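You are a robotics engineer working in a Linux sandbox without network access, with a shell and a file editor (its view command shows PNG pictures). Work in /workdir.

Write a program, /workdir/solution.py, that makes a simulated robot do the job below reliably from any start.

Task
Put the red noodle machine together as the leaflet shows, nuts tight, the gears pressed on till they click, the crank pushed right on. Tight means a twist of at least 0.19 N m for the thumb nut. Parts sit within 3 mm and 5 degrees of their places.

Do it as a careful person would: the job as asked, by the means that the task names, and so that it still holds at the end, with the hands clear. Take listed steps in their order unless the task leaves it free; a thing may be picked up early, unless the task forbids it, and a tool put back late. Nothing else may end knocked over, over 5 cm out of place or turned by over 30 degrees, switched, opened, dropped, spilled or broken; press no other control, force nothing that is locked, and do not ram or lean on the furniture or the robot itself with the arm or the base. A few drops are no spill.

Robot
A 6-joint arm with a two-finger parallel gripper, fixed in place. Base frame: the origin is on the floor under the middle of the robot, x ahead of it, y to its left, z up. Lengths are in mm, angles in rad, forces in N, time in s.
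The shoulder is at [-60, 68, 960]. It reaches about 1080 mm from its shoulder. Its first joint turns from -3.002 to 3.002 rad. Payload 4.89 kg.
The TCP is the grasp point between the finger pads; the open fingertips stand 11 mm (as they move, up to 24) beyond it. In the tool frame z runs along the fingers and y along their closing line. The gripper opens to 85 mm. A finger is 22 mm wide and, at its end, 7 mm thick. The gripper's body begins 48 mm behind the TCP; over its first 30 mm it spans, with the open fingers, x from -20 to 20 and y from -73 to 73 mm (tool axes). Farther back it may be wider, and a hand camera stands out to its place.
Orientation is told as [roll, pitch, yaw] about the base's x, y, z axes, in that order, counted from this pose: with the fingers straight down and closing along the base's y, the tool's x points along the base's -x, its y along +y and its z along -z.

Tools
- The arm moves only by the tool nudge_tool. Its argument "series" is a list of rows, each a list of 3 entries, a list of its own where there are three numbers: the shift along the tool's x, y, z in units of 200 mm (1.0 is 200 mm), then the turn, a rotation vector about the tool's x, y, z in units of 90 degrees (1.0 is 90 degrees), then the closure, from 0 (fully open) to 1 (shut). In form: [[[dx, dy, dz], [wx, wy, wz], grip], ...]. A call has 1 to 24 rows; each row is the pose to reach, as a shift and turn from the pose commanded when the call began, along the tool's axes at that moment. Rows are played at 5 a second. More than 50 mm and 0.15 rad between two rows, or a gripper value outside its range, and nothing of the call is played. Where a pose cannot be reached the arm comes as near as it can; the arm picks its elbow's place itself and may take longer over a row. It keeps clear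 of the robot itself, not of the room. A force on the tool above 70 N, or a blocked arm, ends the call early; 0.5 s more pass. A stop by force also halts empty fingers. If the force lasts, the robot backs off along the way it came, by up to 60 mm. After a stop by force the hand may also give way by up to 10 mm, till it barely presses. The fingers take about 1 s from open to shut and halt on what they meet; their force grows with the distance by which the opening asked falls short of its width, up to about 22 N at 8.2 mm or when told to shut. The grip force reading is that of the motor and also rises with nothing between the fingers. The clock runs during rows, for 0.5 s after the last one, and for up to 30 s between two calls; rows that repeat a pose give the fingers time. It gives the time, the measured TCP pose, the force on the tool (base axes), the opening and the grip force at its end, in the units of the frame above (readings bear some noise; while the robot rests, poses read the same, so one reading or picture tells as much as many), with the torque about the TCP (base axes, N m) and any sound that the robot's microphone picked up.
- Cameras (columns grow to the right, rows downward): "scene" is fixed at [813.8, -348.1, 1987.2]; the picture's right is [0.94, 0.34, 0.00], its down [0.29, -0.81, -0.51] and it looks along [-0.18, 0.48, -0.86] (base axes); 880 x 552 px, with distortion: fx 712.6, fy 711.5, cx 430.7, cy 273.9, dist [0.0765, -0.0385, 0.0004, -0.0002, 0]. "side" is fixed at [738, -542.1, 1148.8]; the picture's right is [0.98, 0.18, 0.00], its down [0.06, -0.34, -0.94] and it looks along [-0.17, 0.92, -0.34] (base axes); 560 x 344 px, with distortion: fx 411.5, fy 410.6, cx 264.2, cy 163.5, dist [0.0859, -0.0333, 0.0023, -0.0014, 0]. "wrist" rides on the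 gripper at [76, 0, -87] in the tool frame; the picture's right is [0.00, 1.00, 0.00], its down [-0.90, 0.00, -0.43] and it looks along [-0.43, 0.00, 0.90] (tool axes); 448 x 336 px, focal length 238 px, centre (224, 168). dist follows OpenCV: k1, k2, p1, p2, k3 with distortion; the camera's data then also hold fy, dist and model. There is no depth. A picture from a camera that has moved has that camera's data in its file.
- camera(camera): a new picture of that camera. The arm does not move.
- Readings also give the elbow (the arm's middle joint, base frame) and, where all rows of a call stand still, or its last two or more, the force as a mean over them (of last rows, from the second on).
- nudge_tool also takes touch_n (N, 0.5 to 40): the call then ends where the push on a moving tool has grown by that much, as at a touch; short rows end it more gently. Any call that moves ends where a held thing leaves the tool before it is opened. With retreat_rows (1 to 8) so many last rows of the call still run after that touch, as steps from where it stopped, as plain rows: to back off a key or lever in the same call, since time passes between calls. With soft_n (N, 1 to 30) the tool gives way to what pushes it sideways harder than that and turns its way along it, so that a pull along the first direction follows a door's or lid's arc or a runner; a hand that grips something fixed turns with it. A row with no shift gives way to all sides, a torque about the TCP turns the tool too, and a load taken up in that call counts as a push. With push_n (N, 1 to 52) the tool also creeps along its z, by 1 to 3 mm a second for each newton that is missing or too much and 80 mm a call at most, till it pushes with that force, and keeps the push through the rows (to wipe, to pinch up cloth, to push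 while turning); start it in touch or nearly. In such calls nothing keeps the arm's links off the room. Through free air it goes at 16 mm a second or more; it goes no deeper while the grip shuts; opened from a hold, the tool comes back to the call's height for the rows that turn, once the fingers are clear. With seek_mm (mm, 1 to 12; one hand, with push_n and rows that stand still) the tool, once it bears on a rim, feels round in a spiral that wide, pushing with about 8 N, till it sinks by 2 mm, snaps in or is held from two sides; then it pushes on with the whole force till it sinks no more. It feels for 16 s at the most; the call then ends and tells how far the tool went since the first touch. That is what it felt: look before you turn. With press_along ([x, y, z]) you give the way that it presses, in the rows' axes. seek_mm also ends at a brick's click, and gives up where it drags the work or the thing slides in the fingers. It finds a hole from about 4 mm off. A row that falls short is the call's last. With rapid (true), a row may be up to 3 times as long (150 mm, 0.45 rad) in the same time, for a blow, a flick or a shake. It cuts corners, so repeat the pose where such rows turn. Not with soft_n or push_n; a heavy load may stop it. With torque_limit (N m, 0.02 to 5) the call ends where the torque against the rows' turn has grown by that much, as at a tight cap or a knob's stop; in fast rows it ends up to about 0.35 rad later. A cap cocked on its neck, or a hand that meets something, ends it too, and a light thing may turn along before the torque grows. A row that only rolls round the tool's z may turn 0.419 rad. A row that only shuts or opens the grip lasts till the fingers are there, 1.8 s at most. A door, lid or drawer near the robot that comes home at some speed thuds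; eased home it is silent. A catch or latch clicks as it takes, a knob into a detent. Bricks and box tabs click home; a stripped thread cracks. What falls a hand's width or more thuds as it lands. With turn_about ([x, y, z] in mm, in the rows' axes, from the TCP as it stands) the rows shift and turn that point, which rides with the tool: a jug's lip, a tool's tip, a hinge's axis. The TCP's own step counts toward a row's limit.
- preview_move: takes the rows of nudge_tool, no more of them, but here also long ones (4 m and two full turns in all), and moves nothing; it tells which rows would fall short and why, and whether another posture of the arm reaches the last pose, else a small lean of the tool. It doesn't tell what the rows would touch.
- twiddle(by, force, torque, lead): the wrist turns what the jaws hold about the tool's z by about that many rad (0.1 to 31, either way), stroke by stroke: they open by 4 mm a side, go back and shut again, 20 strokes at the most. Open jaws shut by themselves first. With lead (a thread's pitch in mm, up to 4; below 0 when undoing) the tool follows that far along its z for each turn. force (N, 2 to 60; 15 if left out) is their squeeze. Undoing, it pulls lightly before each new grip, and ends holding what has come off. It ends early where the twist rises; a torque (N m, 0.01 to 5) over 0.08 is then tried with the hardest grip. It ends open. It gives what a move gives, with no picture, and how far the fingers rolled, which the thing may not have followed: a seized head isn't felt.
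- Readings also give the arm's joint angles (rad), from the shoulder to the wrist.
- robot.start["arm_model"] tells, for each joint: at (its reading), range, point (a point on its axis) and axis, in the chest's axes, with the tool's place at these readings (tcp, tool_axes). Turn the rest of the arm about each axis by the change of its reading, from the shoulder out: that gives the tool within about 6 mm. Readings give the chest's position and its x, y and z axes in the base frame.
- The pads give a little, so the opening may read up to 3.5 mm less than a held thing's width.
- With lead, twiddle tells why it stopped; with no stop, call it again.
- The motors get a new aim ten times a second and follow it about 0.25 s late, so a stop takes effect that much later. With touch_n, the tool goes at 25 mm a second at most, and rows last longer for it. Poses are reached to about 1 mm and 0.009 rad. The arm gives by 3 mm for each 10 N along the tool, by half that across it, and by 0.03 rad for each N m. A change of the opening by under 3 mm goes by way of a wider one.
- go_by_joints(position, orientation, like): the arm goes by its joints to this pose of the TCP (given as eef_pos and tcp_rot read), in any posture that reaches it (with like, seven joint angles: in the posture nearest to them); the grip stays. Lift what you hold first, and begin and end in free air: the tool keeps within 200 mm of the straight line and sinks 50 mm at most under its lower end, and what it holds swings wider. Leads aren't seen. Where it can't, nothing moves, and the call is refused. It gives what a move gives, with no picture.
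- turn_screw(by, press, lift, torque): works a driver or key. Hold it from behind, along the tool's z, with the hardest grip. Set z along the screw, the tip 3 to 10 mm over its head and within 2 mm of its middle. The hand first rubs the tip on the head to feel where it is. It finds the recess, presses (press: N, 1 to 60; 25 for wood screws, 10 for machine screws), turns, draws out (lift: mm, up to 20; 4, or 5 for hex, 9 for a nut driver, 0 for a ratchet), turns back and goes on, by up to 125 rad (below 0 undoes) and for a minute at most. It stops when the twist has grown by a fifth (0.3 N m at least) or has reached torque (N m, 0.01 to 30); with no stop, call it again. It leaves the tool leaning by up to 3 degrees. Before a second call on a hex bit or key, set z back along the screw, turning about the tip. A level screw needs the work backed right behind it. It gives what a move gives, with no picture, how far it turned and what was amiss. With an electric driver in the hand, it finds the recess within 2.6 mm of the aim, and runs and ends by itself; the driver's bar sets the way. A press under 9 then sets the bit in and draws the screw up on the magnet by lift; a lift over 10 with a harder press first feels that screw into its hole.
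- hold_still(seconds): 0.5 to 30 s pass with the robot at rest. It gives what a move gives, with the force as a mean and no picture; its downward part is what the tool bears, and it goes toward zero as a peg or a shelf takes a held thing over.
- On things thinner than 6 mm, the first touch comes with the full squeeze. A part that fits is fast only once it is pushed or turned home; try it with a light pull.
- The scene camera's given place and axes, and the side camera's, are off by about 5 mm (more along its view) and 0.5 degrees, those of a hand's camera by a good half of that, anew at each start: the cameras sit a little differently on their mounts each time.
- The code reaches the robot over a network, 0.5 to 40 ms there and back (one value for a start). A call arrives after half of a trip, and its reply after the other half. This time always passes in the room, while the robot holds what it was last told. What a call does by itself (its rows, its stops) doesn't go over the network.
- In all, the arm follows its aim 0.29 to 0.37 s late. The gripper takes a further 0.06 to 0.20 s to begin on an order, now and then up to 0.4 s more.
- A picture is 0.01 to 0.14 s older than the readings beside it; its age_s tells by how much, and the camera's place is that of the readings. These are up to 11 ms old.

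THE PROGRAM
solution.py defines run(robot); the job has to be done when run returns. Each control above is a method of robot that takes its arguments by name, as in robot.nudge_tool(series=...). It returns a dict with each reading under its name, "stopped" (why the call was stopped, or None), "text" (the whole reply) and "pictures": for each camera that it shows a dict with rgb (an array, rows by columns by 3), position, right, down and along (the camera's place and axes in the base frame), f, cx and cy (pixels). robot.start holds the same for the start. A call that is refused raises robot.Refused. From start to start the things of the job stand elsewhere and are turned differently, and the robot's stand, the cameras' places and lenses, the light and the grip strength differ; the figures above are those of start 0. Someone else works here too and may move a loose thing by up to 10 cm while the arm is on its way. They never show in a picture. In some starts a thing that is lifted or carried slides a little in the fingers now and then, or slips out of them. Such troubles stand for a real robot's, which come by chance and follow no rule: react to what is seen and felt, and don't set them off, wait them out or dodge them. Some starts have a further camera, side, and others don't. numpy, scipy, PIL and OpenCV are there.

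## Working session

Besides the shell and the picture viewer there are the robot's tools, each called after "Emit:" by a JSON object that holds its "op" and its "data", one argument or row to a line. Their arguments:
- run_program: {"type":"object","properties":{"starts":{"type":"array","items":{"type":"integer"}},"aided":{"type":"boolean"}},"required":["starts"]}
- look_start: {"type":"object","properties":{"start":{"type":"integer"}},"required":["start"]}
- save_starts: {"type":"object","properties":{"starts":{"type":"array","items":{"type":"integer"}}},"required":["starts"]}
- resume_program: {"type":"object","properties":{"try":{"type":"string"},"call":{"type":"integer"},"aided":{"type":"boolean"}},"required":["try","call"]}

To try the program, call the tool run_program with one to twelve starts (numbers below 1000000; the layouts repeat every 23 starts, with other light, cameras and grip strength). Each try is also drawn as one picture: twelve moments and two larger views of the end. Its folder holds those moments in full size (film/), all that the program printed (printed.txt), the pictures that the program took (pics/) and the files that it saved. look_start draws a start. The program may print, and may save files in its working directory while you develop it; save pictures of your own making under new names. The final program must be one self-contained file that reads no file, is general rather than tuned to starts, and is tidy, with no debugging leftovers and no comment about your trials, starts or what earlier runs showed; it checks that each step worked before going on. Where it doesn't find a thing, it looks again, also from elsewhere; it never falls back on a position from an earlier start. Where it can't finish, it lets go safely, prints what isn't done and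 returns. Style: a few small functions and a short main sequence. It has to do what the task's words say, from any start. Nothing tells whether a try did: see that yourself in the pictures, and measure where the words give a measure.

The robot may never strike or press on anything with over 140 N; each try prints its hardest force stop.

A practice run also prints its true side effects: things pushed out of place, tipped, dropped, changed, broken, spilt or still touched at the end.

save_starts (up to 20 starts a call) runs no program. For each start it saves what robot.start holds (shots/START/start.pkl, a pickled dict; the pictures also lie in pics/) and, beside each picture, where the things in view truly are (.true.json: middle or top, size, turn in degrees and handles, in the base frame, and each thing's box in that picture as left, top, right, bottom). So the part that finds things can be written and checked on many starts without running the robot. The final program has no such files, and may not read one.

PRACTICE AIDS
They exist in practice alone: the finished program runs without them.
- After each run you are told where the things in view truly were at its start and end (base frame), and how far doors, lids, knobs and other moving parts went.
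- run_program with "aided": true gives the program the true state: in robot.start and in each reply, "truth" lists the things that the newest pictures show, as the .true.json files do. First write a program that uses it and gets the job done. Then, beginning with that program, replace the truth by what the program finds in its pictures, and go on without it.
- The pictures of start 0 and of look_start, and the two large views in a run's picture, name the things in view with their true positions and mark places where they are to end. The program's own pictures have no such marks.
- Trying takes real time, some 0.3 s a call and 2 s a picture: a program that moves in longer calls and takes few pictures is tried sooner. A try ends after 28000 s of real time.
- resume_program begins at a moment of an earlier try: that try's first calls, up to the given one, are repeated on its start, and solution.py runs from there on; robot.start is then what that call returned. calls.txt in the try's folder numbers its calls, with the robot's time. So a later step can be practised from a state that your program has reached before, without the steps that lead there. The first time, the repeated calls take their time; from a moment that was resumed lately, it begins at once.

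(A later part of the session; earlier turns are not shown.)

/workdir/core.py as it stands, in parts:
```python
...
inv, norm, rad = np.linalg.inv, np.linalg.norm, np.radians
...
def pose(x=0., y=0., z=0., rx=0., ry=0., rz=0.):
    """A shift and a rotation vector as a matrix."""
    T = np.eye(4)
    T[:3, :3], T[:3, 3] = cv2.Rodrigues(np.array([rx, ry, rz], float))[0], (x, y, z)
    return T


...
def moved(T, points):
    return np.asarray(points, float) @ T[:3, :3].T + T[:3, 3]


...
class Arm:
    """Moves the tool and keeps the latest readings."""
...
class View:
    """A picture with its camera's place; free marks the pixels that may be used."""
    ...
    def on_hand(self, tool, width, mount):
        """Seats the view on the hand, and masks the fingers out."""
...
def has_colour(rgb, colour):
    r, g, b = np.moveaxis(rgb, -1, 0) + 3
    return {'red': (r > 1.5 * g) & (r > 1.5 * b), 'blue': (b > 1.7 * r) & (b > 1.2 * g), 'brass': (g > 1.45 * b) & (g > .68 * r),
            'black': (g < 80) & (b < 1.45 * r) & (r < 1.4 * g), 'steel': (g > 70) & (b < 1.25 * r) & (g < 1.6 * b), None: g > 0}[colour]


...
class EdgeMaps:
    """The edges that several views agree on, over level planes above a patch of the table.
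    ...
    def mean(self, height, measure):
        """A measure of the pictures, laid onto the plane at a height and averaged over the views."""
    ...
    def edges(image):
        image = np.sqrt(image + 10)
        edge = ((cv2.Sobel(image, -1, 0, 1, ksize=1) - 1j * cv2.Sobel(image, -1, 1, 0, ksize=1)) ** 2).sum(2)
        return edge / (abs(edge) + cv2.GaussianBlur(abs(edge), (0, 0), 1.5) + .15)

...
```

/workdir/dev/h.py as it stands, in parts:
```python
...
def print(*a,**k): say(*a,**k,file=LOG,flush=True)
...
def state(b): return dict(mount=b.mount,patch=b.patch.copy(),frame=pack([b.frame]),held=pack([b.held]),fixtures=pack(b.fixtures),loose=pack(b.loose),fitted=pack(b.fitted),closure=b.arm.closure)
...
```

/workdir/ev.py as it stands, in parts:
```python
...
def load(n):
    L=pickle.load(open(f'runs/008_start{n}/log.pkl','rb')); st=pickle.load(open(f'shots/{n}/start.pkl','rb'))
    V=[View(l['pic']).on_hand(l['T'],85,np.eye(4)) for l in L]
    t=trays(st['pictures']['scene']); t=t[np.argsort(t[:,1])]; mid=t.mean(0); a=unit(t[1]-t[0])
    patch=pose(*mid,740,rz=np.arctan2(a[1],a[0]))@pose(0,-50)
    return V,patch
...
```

```bash
cd /workdir && cat src/e_vision.py; cat tb.py
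```

```text
# ---------------------------------------------------------------- seeing

CELL, PAD = 2., 135                  # the search maps: mm per cell, cells of margin


def some(items, count):
    return items[np.unique(np.linspace(0, len(items) - 1, count).astype(int))]


class View:
    """A picture with its camera's place; free marks the pixels that may be used."""

    def __init__(self, picture):
        axes = Rotation.from_matrix(np.transpose([picture[k] for k in ('right', 'down', 'along')]))
        self.T = pose(*picture['position'], *axes.as_rotvec())
        self.K = np.array([[picture['f'], 0, picture['cx'] - .5], [0, picture.get('fy', picture['f']), picture['cy'] - .5], [0, 0, 1]])
        rgb = cv2.undistort(picture['rgb'], self.K, np.array(picture['dist'])) if 'dist' in picture else picture['rgb']
        self.image = cv2.GaussianBlur(rgb.astype('f4'), (0, 0), .6)
        self.free = np.zeros(rgb.shape[:2], 'u1')
        self.free[3:-3, 3:-3] = 1

    def on_hand(self, tool, width, mount):
        """Seats the view on the hand, and masks the fingers out."""
        self.nominal = placed(self.T, moved(tool, CAMERA[:3, 3]))
        self.T, self.tool = self.nominal @ mount, tool
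        for solid in fingers(width):
            hull = cv2.convexHull(self.project(moved(tool, solid.reshape(-1, 3))).round().astype('i4'))
            cv2.fillConvexPoly(self.free, hull, 0)
            cv2.polylines(self.free, [hull], True, 0, 5)
        return self

    def project(self, points):
        h = moved(inv(self.T), points) @ self.K.T
        return h[..., :2] / np.maximum(h[..., 2:], 1)

    def shows(self, points, others=()):
        """Which points lie in the picture, clear of the fingers and of the other things."""
        u, v = np.clip(self.project(points).round(), 0, np.array(self.free.shape[::-1]) - 1).astype(int).T
        shown = self.free[v, u] > 0
        for other in others:
            back = inv(other.T)
            shown[shown] = ~other.shape.hides(moved(back, self.T[:3, 3]), moved(back, points[shown]))
        return shown

    def match(self, thing, reach, others=()):
        """Looks up to reach pixels across each visible edge of a thing for the picture's edge.

        Gives the offsets, the edges' strengths, the points, and the pixels that each point crosses per mm of its travel.
        """
        i = thing.shape.visible(moved(inv(thing.T), self.T[:3, 3]))
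        i = i[self.shows(moved(thing.T, thing.shape.points[i]), others)]
        points = moved(thing.T, thing.shape.points[i])
        if not len(i):
            return np.zeros(0), np.zeros(0), points, points
        at = self.project(points)
        along = unit(self.project(points + .1 * thing.shape.along[i] @ thing.T[:3, :3].T) - at)
        across, steps = along[:, ::-1] * (1, -1), np.arange(-reach - 1, reach + 1.01, .5)
        strips = [cv2.remap(self.image, ((at + k * along)[:, None] + steps[:, None] * across[:, None]).astype('f4'),
                            None, cv2.INTER_CUBIC, borderMode=cv2.BORDER_REPLICATE) for k in (-1, 0, 1)]
        profile = sum(strips) / 3
        slope, askew = norm(profile[:, 2:] - profile[:, :-2], axis=2), norm(strips[2] - strips[0], axis=2)[:, 2:-2] / 2
        before, here, after, steps = slope[:, :-2], slope[:, 1:-1], slope[:, 2:], steps[2:-2]
        merit = ((here >= before) & (here > after)) * np.sqrt(here) * np.exp(-(steps / (reach + .5)) ** 2)
        best = np.arange(len(i)), merit.argmax(1)
        bend = np.minimum((before - 2 * here + after)[best], -1e-6)
        offset = steps[best[1]] + np.clip((before - after)[best] / bend / 4, -.5, .5)
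        strength = np.clip((here[best] - 2) / 12, 0, 1) * (merit[best] > 0) * np.exp(-(askew[best] / (.35 * here[best] + 1)) ** 2)
        seen = moved(inv(self.T), points)
        rates = np.c_[across, -np.sum(across * seen[:, :2], 1) / seen[:, 2]] * self.K[0, 0] / seen[:, 2:]
        return offset, strength, points, rates @ self.T[:3, :3].T


def rates_about(T, points, rates):
    """Pixels crossed per shift along, and per turn about, the axes of T."""
    rates = rates @ T[:3, :3]
    return np.c_[rates, np.cross(moved(inv(T), points), rates)]


def fit(thing, views, spread, others=(), reaches=(5, 3, 2, 1.5, 1.5), pivot=None, mount_spread=(0,) * 6):
    """A copy of the thing whose edges match the views; spread says how far it may give along and about the pivot's axes.

    With mount_spread the camera's seat on the hand is fitted as well, and the views are corrected.
    """
    pivot = pose(*thing.centre) if pivot is None else pivot
    spread, total = np.r_[spread, mount_spread], np.zeros(12)
    others = [t for t in others if any(t.may_hide(thing, view.T[:3, 3]) for view in views)]
    for reach in reaches:
        matches = [view.match(thing, reach, others) for view in views]
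        offset, strength, points, rates = (np.concatenate(v) for v in zip(*matches))
        by_mount = np.vstack([-rates_about(view.T, *m[2:]) for view, m in zip(views, matches)])
        slopes, step = np.c_[rates_about(pivot, points, rates), by_mount] * spread, np.zeros(12)
        for _ in range(5):
            weighted = slopes.T * strength / (1 + ((offset - slopes @ step) * 4 / reach) ** 2)
            step = np.linalg.solve(weighted @ slopes + np.eye(12), weighted @ offset - total)
        total += step
        thing = thing.carried(pivot @ pose(*(step * spread)[:6]) @ inv(pivot))
        for view in views:
            view.T = view.T @ pose(*(step * spread)[6:])
    hits, shares = np.sqrt(strength) * np.exp(-((offset - slopes @ step) / .7) ** 2), unit(rates @ thing.T[:3, :3]) ** 2
    by_axis = (hits @ shares + 5 * hits.sum() / (len(hits) + 10)) / (shares.sum(0) + 5)
    thing.support, thing.evidence = np.prod(by_axis) ** (1 / 3), np.sum(hits - .3)
    return thing


def has_colour(rgb, colour):
    r, g, b = np.moveaxis(rgb, -1, 0) + 3
    return {'red': (r > 1.5 * g) & (r > 1.5 * b), 'blue': (b > 1.7 * r) & (b > 1.2 * g), 'brass': (g > 1.45 * b) & (g > .68 * r),
            'black': (g < 80) & (b < 1.45 * r) & (r < 1.4 * g), 'steel': (g > 70) & (b < 1.25 * r) & (g < 1.6 * b), None: g > 0}[colour]


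def colours_of(thing, views, others=()):
    inner = moved(thing.T, thing.shape.inner)
    return np.vstack([v.image[tuple(v.project(inner[v.shows(inner, others)]).round().astype(int).T[::-1])] for v in views])


class EdgeMaps:
    """The edges that several views agree on, over level planes above a patch of the table.

    An edge is a complex number with twice its angle, so that clutter cancels out.
    """

    def __init__(self, views, patch, half):
        self.views, self.levels = views, {}
        self.size = tuple(int(h * 2 / CELL) for h in half)
        self.corner = patch @ pose(-half[0], -half[1])

    def mean(self, height, measure):
        """A measure of the pictures, laid onto the plane at a height and averaged over the views."""
        total, count = 0, .5
        for view in self.views:
            P = (inv(view.T) @ shifted(self.corner, UP * height))[:3]
            P = np.c_[P[:, :2] * CELL, P[:, 3]]
            image, free = (cv2.warpPerspective(a, view.K @ P, self.size, flags=cv2.INTER_LINEAR | cv2.WARP_INVERSE_MAP)
                           for a in (view.image, view.free.astype('f4')))
            y, x = np.ogrid[:self.size[1], :self.size[0]]
            depth = ((P[2, 0] * x + P[2, 1] * y + P[2, 2]) / (view.T[2, 3] - self.corner[2, 3])).astype('f4')
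            weight = cv2.erode(free, None) * np.clip(1.8 - depth, .02, 1) * (depth > 0)
            total, count = total + weight * measure(image), count + weight
        return total / count

    @staticmethod
    def edges(image):
        image = np.sqrt(image + 10)
        edge = ((cv2.Sobel(image, -1, 0, 1, ksize=1) - 1j * cv2.Sobel(image, -1, 1, 0, ksize=1)) ** 2).sum(2)
        return edge / (abs(edge) + cv2.GaussianBlur(abs(edge), (0, 0), 1.5) + .15)

    def level(self, height):
        if height not in self.levels:
            edges = np.pad(self.mean(height, self.edges), PAD)
            self.levels[height] = edges.real.astype('f4'), edges.imag.astype('f4')
        return self.levels[height]

    def stamp(self, planes, points, shares):
        """For each cell, the weighted sum of padded planes at points around it."""
        (w, h), total = self.size, np.zeros(self.size[::-1], 'f4')
        for plane, (x, y), share in zip(planes, (points[:, :2] / CELL).round().astype(int) + PAD, shares):
            cv2.scaleAdd(plane[y:y + h, x:x + w], share, total, total)
        return total

    def search(self, shape, rest, turns, count):
        """The likeliest poses of a shape that lies as rest says, anywhere and turned by any of the given angles."""
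        i = shape.visible(moved(inv(rest), moved(rest, shape.centre) + (3, 5, 2000)))
        i = some(i[abs(shape.along[i] @ rest[2, :3]) < .3], 90)
        points, inner = moved(rest, shape.points[i]), moved(rest, some(shape.inner, 23))
        double = (shape.along[i] @ (rest[0, :3] + 1j * rest[1, :3])) ** 2
        weights = 1 / np.sqrt((abs(double - double[:, None]) < 1).sum(1))
        planes = [plane for z in points[:, 2] for plane in self.level(5 * round(z / 5))]
        if shape.colour:
            tint = np.pad(self.mean(inner[:, 2].mean(), lambda image: has_colour(image, shape.colour)), PAD).astype('f4')
        best, which = np.full(self.size[::-1], -1.), np.zeros(self.size[::-1])
        for turn in turns:
            shares = (double * np.exp(2j * turn) * weights / weights.sum()).view(float)
            score = self.stamp(planes, moved(pose(rz=turn), points).repeat(2, 0), shares)
            if shape.colour:
                share = self.stamp([tint] * len(inner), moved(pose(rz=turn), inner), [1 / len(inner)] * len(inner))
                score = share + score if shape.colour == 'black' else score * (np.minimum(share, .6) + .1)
            which[score > best] = turn
            best = np.maximum(best, score)
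        found = []
        for _ in range(count):
            y, x = np.unravel_index(best.argmax(), best.shape)
            found.append(Thing(shape, self.corner @ pose(x * CELL, y * CELL, rz=which[y, x]) @ rest))
            cv2.circle(best, (int(x), int(y)), int(4 + (shape.radius / 40) ** 2), -1, -1)
        return found


def nearest_views(thing, views, count):
    points = moved(thing.T, thing.shape.points[::7])
    merit = [view.shows(points).mean() / norm(thing.centre - view.T[:3, 3]) for view in views]
    return [views[i] for i in np.argsort(merit)[::-1][:count]]


def measure(thing, views, others, spread=(6, 6, 3, .04, .04, .15), reaches=(5, 3, 2, 1.5, 1.5)):
    """Fits a resting thing, and lowers its support if its colour is wrong."""
    views = nearest_views(thing, views, 4)
    thing = fit(thing, views, spread, others, reaches)
    right = has_colour(colours_of(thing, views, others), thing.shape.colour)
    thing.support *= min(1, 1.25 * right.sum() / (len(right) + 1))
    return thing


def best_way_round(thing, views, others, **options):
    """Tries a thing that looks much the same when turned about."""
    ways = 8 if thing.shape is GEAR else 2
    twins = [placed(pose(rz=2 * np.pi * k / ways) @ thing.T, thing.T[:3, 3]) for k in range(ways)]
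    return max((measure(Thing(thing.shape, T), views, others, **options) for T in twins), key=lambda t: t.evidence)


def find(shape, rests, maps, others, count, turns=np.arange(120) * np.pi / 60, least=.2):
    """Up to count things of a shape on the maps' patch, the surest first, none of them inside another thing."""
    guesses = [g for rest in rests for g in maps.search(shape, rest, turns, 12 + 3 * count)]
    tries = [measure(g, maps.views, others, reaches=(5, 2.5, 1.5)) for g in guesses if not any(g.overlaps(t, 5) for t in others)]
    tries = [best_way_round(t, maps.views, others) for t in sorted(tries, key=lambda t: -t.support)[:3 + 2 * count]]
    found = []
    for thing in sorted(tries, key=lambda t: -t.support):
        if thing.support > least and not any(thing.overlaps(t, 1.5) for t in others + found):
            found.append(thing)
    return found[:count]


def name_rollers(rollers, views):
    """The two yellowest rollers are ribbed; of the others, the one with a long shaft is the drive roller."""
    def yellowness(roller):
        r, _, b = np.median(colours_of(roller, nearest_views(roller, views, 4)), 0) + 3
        return r / b
    rollers = sorted(rollers, key=yellowness)
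    long = [best_way_round(Thing(DRIVE, r.T), views, []) for r in rollers[:2]]
    k = int(np.argmax([a.evidence - b.evidence for a, b in zip(long, rollers)]))
    return [long[k], rollers[1 - k]] + [Thing(RIBBED, r.T) for r in rollers[2:]]


"""planner test on truth-built benches"""
from ev import *
import core
core.print=lambda *a,**k:None
class R: pass
def bench(n):
    r=R(); r.start=pickle.load(open(f'shots/{n}/start.pkl','rb')); r.camera=lambda camera:r.start
    b=Fitter(r); b.find_trays(); tr=truth(n); cy=[t['yaw'] for t in tr if t['name']=='crank'][0]
    M={'machine frame':(FRAME,0),'roller wiper':(WIPER,0),'drive roller':(DRIVE,-90),'smooth roller':(SMOOTH,-90),'ribbed roller':(RIBBED,-90),'bearing bar':(BAR,-90),'hopper':(HOPPER,0),'gear guard':(GUARD,90),'crank':(CRANK,-90),'gear':(GEAR,0)}
    for t in tr:
        s,d=M[t['name']]; T=pose(rz=rad(cy+90 if s is GEAR else t['yaw']+d)); T=placed(T,np.array(t['centre'])-moved(T,s.centre))
        if s is FRAME: T[2,3]=740; b.frame=Thing(s,T)
        else: b.loose.append(Thing(s,T))
    g=[t for t in b.loose if t.shape is GEAR]; b.fixtures.append(Thing(GEAR_RACK,placed(g[0].T,np.mean([t.T[:3,3] for t in g],0))))
    return b
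if __name__=='__main__':
  for n in eval(sys.argv[1]):
    b=bench(n); print(n,end=': '); t0=time.time()
    for shape,seat in STEPS:
        if shape is not NUT:
            for part in [p for p in b.loose if p.shape is shape]:
                try:
                    hold,op=b.plan_grasp(part,seat); tw=b.seating(Thing(shape,inv(hold)),seat); sl=(op-HANDLING[shape].width)/2
                    a,c=round(np.degrees(tilt_of(part.T@hold))),round(np.degrees(tilt_of(b.frame.T@tw@hold)))
                    if (a or c) and shape not in(SMOOTH,RIBBED) or c>46 or sl<(3.9 if 'roller' in shape.name else 6): print(shape.name[:5],a,c,sl,end=' | ')
                    break
                except Trouble as e: print('NO',shape.name,end=' | ')
            b.loose.remove(part)
        b.fitted.append(Thing(shape,seat))
    print('%.0fs'%(time.time()-t0),flush=True)
```

View /workdir/start0/pics/000_scene.png

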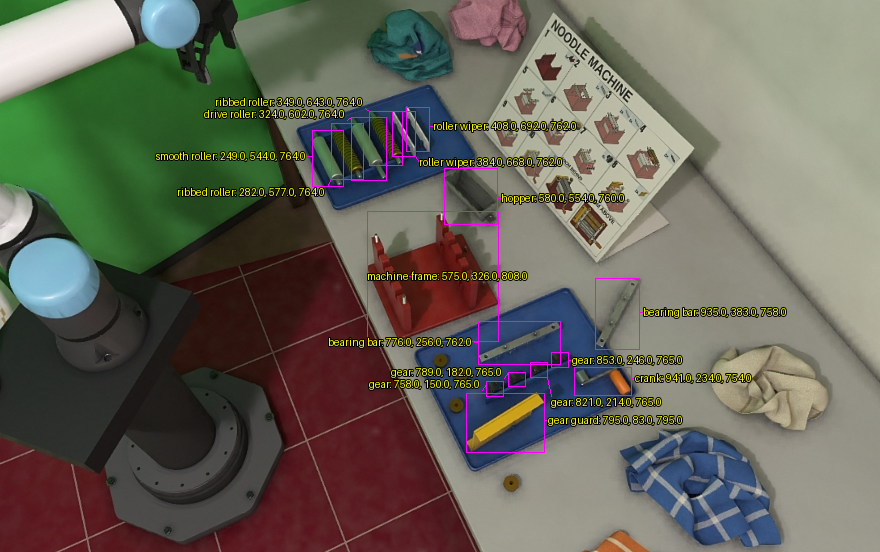

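```bash
cd /workdir && ls runs | tr '\n' ' '; grep -h -B0 "inspect" runs/013*/log.txt runs/015*/log.txt | tr -s ' ' | tr '\n' ';' | cut -c1-2600; python3 - <<'E'
import cv2,numpy as np,pickle
ims=[]
for n in range(23):
    s=pickle.load(open(f'shots/{n}/start.pkl','rb'))['pictures']['scene']['rgb']
    im=cv2.resize(s[:,:,::-1],(400,250),interpolation=cv2.INTER_AREA); cv2.putText(im,str(n),(5,22),0,.8,(0,255,255),2); ims.append(im)
ims.append(ims[0]*0)
cv2.imwrite('v/a.png',np.vstack([np.hstack(ims[i*4:i*4+4]) for i in range(6)]))
E
```

```text
003_start0 004_start19 005_start19 006_start14 007_start14 008_start0 008_start1 008_start15 008_start17 008_start2 008_start20 008_start22 008_start7 008_start9 009_start0 010_start0 011_start0 012_start2 013_start0 013_start14 013_start2 013_start7 014_start14 014_start7 015_start14 016_start0  inspect [ 0.6 -0.1 -0.2] 0.66;--; inspect [-0.2 0.7 -0.3] 0.79;--; inspect [0.3 0.1 2.5] 0.45;--; inspect [0.6 1.2 0.7] 0.45;--; inspect [0.2 0.8 1.3] 0.34;--; inspect [-0. 0.5 0.8] 0.37;--; inspect [-0.4 -0.1 0.8] 0.50;--; inspect [-0.1 0.3 0.1] 0.64;--; inspect [ 0.2 0.5 -0.3] 0.55;--; inspect [ 0.4 1.1 -0.2] 0.60;--; inspect [-0.1 -0.7 0.1] 0.61;--; inspect [ 0.5 -0.6 -0.5] 0.59;--; inspect [ 0.8 -0.1 -0.3] 0.44;--; inspect [ 0.1 -0.7 -0.3] 0.52;--; inspect [-0.3 -0.8 -0.4] 0.66;--; inspect [-0.5 -0.2 -0.4] 0.63;--; inspect [ 0. -0.2 0. ] 0.57;--; inspect [-0.3 -0.1 0. ] 0.66;--; inspect [ 0.2 -0.5 -0.5] 0.58;--; inspect [-0. -0.2 -0.1] 0.64;--; inspect [ 0.8 0.3 -0.7] 0.61;--; inspect [ 1. 0.1 -0.7] 0.58;--; inspect [ 0.9 0.2 -0.8] 0.60;--; inspect [ 1.6 0.3 -0.9] 0.63;--; inspect [-0.1 0.5 -0.5] 0.79;--; inspect [0.2 0.8 0.4] 0.80;--; inspect [-0.2 0.2 1.7] 0.52;--; inspect [0.6 0.3 0.7] 0.54;--; inspect [-1.2 0.5 1.5] 0.36;--; inspect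 [1.3 0.1 0.2] 0.40;--; inspect [-0.4 0.1 0.5] 0.58;--; inspect [ 0. -0.2 1.4] 0.58;--; inspect [ 0. -0.2 0.4] 0.80;--; inspect [-0.1 0.1 0.3] 0.72;--; inspect [0.8 0.5 1.3] 0.54;--; inspect [1.6 0.1 0.1] 0.57;--; inspect [0.1 0.9 0.8] 0.43;--; inspect [ 1. -0.1 -0.5] 0.57;--; inspect [ 0.5 0.3 -0.2] 0.57;--; inspect [-0.5 -0.7 0.4] 0.55;--; inspect [ 0.7 -0. -0.3] 0.60;--; inspect [ 1.3 0. -0.8] 0.61;--; inspect [-1.5 -0.1 -0. ] 0.13;--; inspect [ 0.7 -0.4 0.4] 0.69;--; inspect [ 0.4 0.7 -1.3] 0.73;
```

View /workdir/v/a.png

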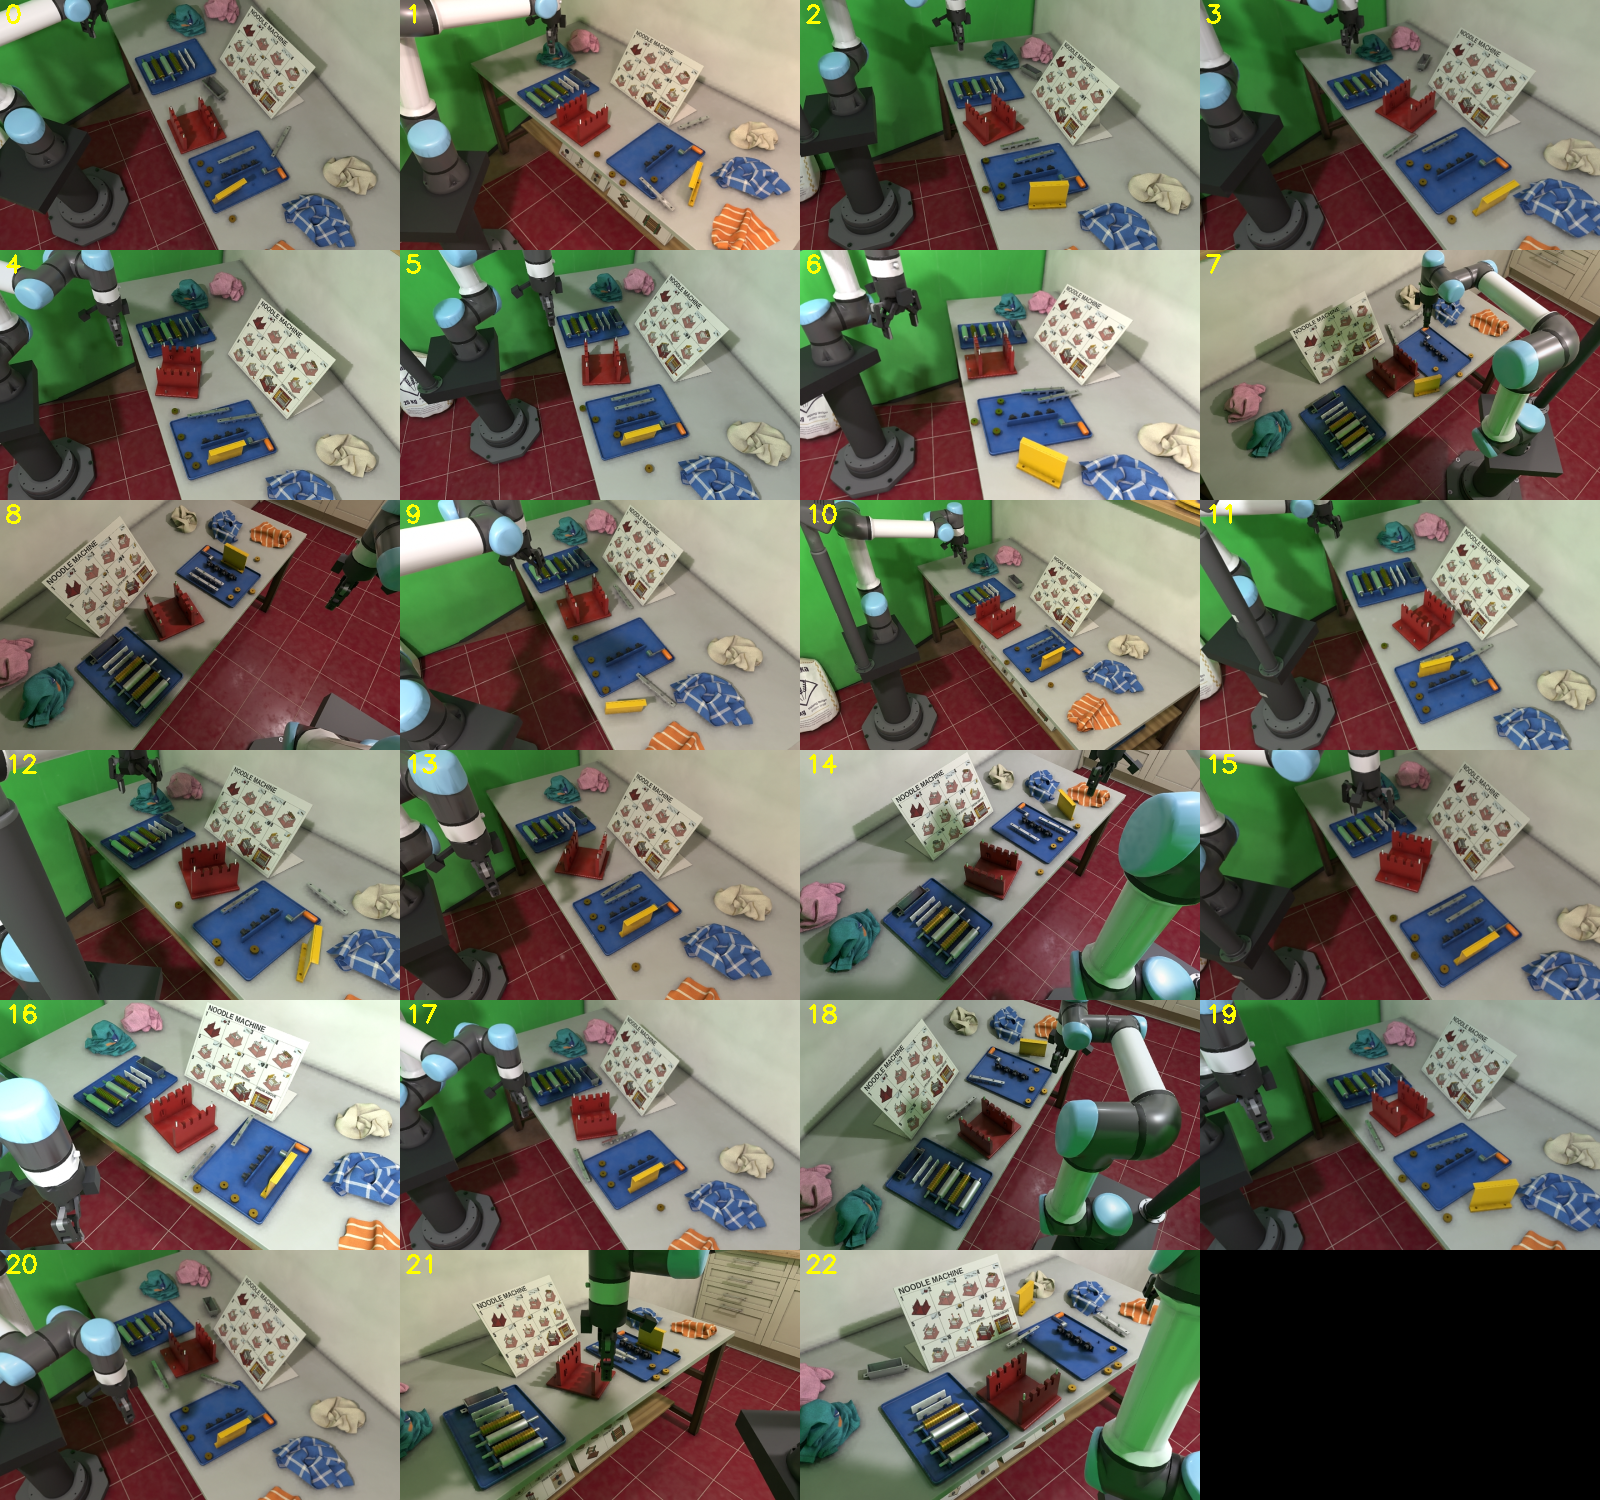

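```bash
cd /workdir && cat ev.py | head -50; cat > t23.py <<'E'
from ev import *
out=[]
for n in (0,2,17,22):
    V=pickle.load(open(f'runs/013_start{n}/views.pkl','rb'))[:21] if n in(0,2) else None
    if V is None: continue
    S=pickle.load(open(f'runs/013_start{n}/state.pkl','rb'))[0]
    views=[View(v['pic']).on_hand(v['T'],v['width'],S['mount']) for v in V[:14]]
    maps=EdgeMaps(views,S['patch']@pose(0,-50),(660,400))
    busy=maps.mean(2,lambda im:abs(maps.edges(im))); plain=maps.mean(2,lambda im:has_colour(im,'blue')|has_colour(im,'steel'))
    busy=cv2.GaussianBlur(busy,(0,0),1.5)
    out.append(np.hstack([np.clip(busy*600,0,255),((busy<.15)&(plain>.9))*255]))
cv2.imwrite('v/a.png',np.vstack(out).astype('u1'))
E
python3 t23.py
```

```text
from core import *
import pickle,json,time,sys
exec(open('dev/survey.py').read().split('def run')[0])
def truth(n):
    d=json.load(open(f'shots/{n}/pics/000_scene.true.json')); return d if isinstance(d,list) else d['things']
def load(n):
    L=pickle.load(open(f'runs/008_start{n}/log.pkl','rb')); st=pickle.load(open(f'shots/{n}/start.pkl','rb'))
    V=[View(l['pic']).on_hand(l['T'],85,np.eye(4)) for l in L]
    t=trays(st['pictures']['scene']); t=t[np.argsort(t[:,1])]; mid=t.mean(0); a=unit(t[1]-t[0])
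    patch=pose(*mid,740,rz=np.arctan2(a[1],a[0]))@pose(0,-50)
    return V,patch
def turns(span,step): return np.radians(np.arange(0,span,step))
KINDS=[('machine frame',FRAME,pose(),turns(360,3)),('gear guard',GUARD,pose(z=2),turns(360,4)),('drive roller',DRIVE,pose(z=24),turns(360,3)),
 ('smooth roller',SMOOTH,pose(z=24),turns(360,3)),('ribbed roller',RIBBED,pose(z=24),turns(360,3)),('hopper',HOPPER,pose(z=2),turns(180,3)),('crank',CRANK,pose(z=14),turns(360,6)),('crank',CRANK,pose(z=14,rx=np.pi),turns(360,6)),
 ('gear',GEAR,pose(z=25),turns(360,10)),('bearing bar',BAR,pose(z=26),turns(180,2)),('roller wiper',WIPER,pose(z=37),turns(180,3)),('nut',NUT,pose(z=2),[0])]
def draw(v,things,scale=1,col=(255,0,255)):
    im=cv2.resize(((v.image/255.).clip(0,1)**.8*255).astype('u1'),None,fx=scale,fy=scale,interpolation=cv2.INTER_CUBIC)
    for t in things:
        i=t.shape.visible(moved(inv(t.T),v.T[:3,3])); P=moved(t.T,t.shape.points[i]); P=P[v.shows(P)]
        for p in v.project(P): cv2.circle(im,tuple((((p+.5)*scale-.5)*16).astype(int)),8+3*int(scale),col,-1,cv2.LINE_AA,4)
    return im
if __name__=='__main__':
  for n in eval(sys.argv[1]):
    V,patch=load(n); M=EdgeMaps(V[:14],patch,(660,400)); tr=truth(n); t0=time.time(); print('start',n)
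    for name,shape,rest,tu in KINDS:
        c=M.search(shape,rest,tu,40); out=[]
        for t in tr:
            if t['name']==name:
                r=[k for k,x in enumerate(c) if norm(x.centre[:2]-t['centre'][:2])<9]
                out.append(f'{r[0]}({c[r[0]].support:.2f})' if r else '-')
        print(' ',name[:6],*out,end=' |')
    print(round(time.time()-t0))
def cal(n):
    V,patch=load(n); Ts,K=pickle.load(open(f'K{n}.pkl','rb'))
    for v,T in zip(V,Ts): v.T=T
    return V,patch,[Thing(globals()[k],T) for k,T in K]
def crop(v,things,centre,half,scale):
    im=draw(v,things,scale); c=((v.project(centre)+.5)*scale).astype(int); h=int(half*scale)
    im=np.pad(im,((h,h),(h,h),(0,0))); c=np.clip(c,0,np.array(im.shape[1::-1])-2*h-1)
    return im[c[1]:c[1]+2*h,c[0]:c[0]+2*h]
def old(path):
    L=pickle.load(open(path,'rb')); V=[]
    for l in L:
        T=np.eye(4); T[:3,:3]=l['R']; T[:3,3]=l['p']; v=View(l['pic']).on_hand(T,85,np.eye(4)); v.name=l['name']; V.append(v)
    return V
```

View /workdir/v/a.png

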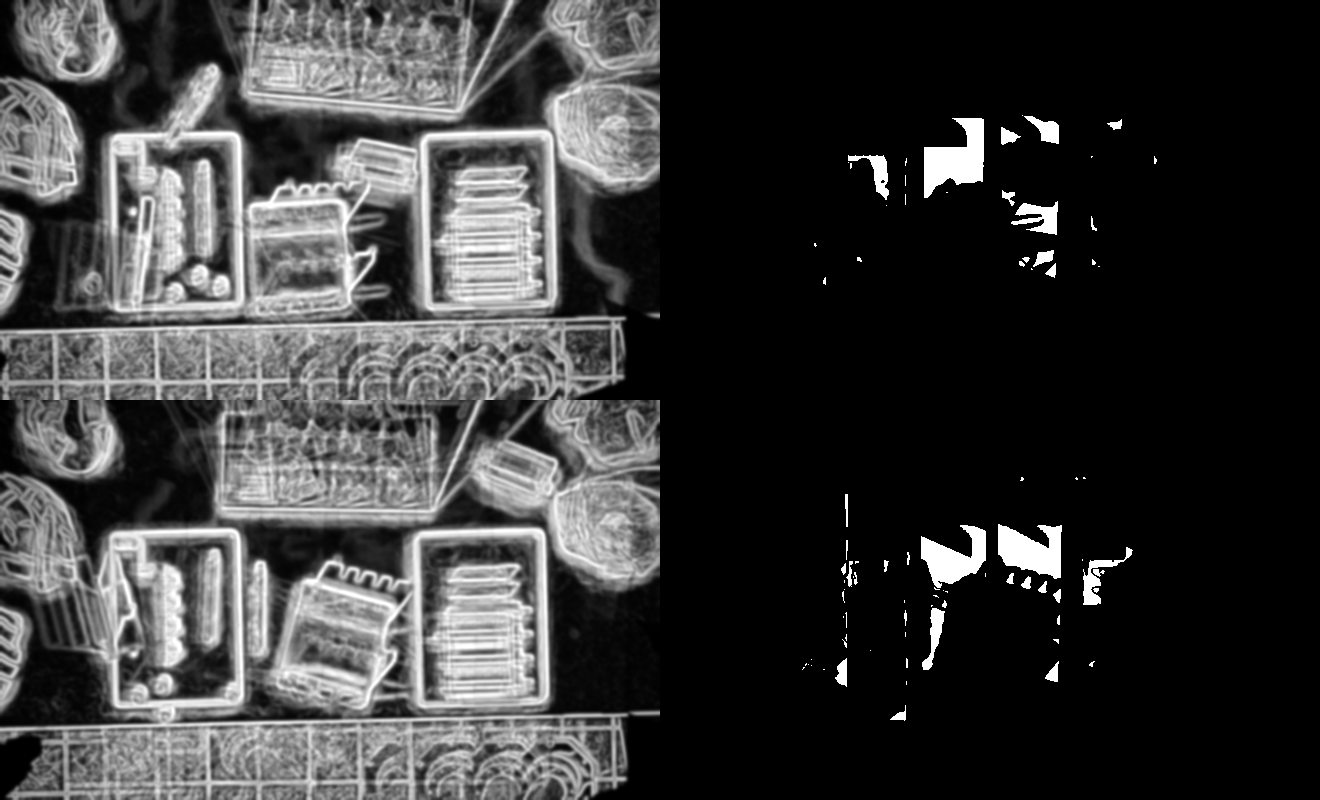

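```bash
cd /workdir
python3 - <<'E'
from core import *
import pickle
class R: pass
r=R(); r.start=pickle.load(open('shots/0/start.pkl','rb')); a=Arm(r)
np.set_printoptions(precision=2,suppress=True)
print(moved(inv(a.home_tool),a.pivots)); print(a.axes@a.home_tool[:3,:3]); print(a.home, a.limits.T); print(a.pivots)
E
grep -n "twiddle" -A14 runs/013_start14/full.txt 2>/dev/null | head -5; grep -h "twiddle" runs/013_start14/log.txt | head -8 | cut -c1-420; cat build.py
```

```text
[[  86.2 -424.5  150.3]
 [ 206.3 -356.5  150.3]
 [ 131.4 -490.1 -267.2]
 [ -61.3 -149.6 -242.1]
 [  49.2  -87.1 -242.1]
 [   0.     0.  -142.1]]
[[ 0.    0.   -1.  ]
 [ 0.87  0.49  0.  ]
 [ 0.87  0.49  0.  ]
 [-0.87 -0.49  0.  ]
 [ 0.49 -0.87  0.  ]
 [ 0.    0.    1.  ]]
[ 1.06 -0.19  1.82  1.64  1.57  1.06] [[-2.97 -1.66  0.03 -1.15 -2.97 -3.05]
 [ 2.97  1.95  2.86  4.76  2.97  3.05]]
[[  60.     0.1  960. ]
 [ -60.1   68.1  960. ]
 [  14.8  -65.5 1377.5]
 [ 207.5  275.  1352.4]
 [  97.   337.5 1352.4]
 [ 146.2  424.6 1252.4]]
   #388 twiddle {'by': 31, 'force': 15, 'torque': 0.26, 'lead': 1.0} F [ 0.5 -0.2  1. ] w 38.3 | mean force: [-0.01, 0.15, -0.06] fingers rolled: 20.595 strokes: 7
  twiddled [ 0.1  0.4  4.5 -0.9 -0.7 80.3]
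   #391 twiddle {'by': 31, 'force': 15, 'torque': 0.26, 'lead': 1.0} F [ 0.1  0.4 -1.3] w 38.5 | mean force: [0.04, -0.04, -0.22] fingers rolled: 20.595 strokes: 7
  twiddled [ 0.1  0.6  2.6 -0.6 -1.  80.5]
   #394 twiddle {'by': 31, 'force': 15, 'torque': 0.26, 'lead': 1.0} F [0.  0.  0.3] w 39.2 | mean force: [0.08, 0.07, -0.03] fingers rolled: 10.472 strokes: 9 stopped: the twist at the wrist rose to the torque asked for
  twiddled [ -0.2  -0.6   2.5  -0.5   0.1 -88.6]
   #426 twiddle {'by': 31, 'force': 15, 'torque': 0.26, 'lead': 1.0} F [-0.1 -0.3  0.3] w 38.6 | mean force: [0.05, -0.27, -0.26] fingers rolled: 20.42 strokes: 7
  twiddled [ 0.1  0.2  4.7 -0.5 -0.7 90.6]
import sys,glob
s=''.join(open(f).read() for f in sorted(glob.glob('src/*.py')))
open('core.py','w').write(s)
for f in sys.argv[1:]: s+='\n\n'+open(f).read()
open('solution.py','w').write(s)
```

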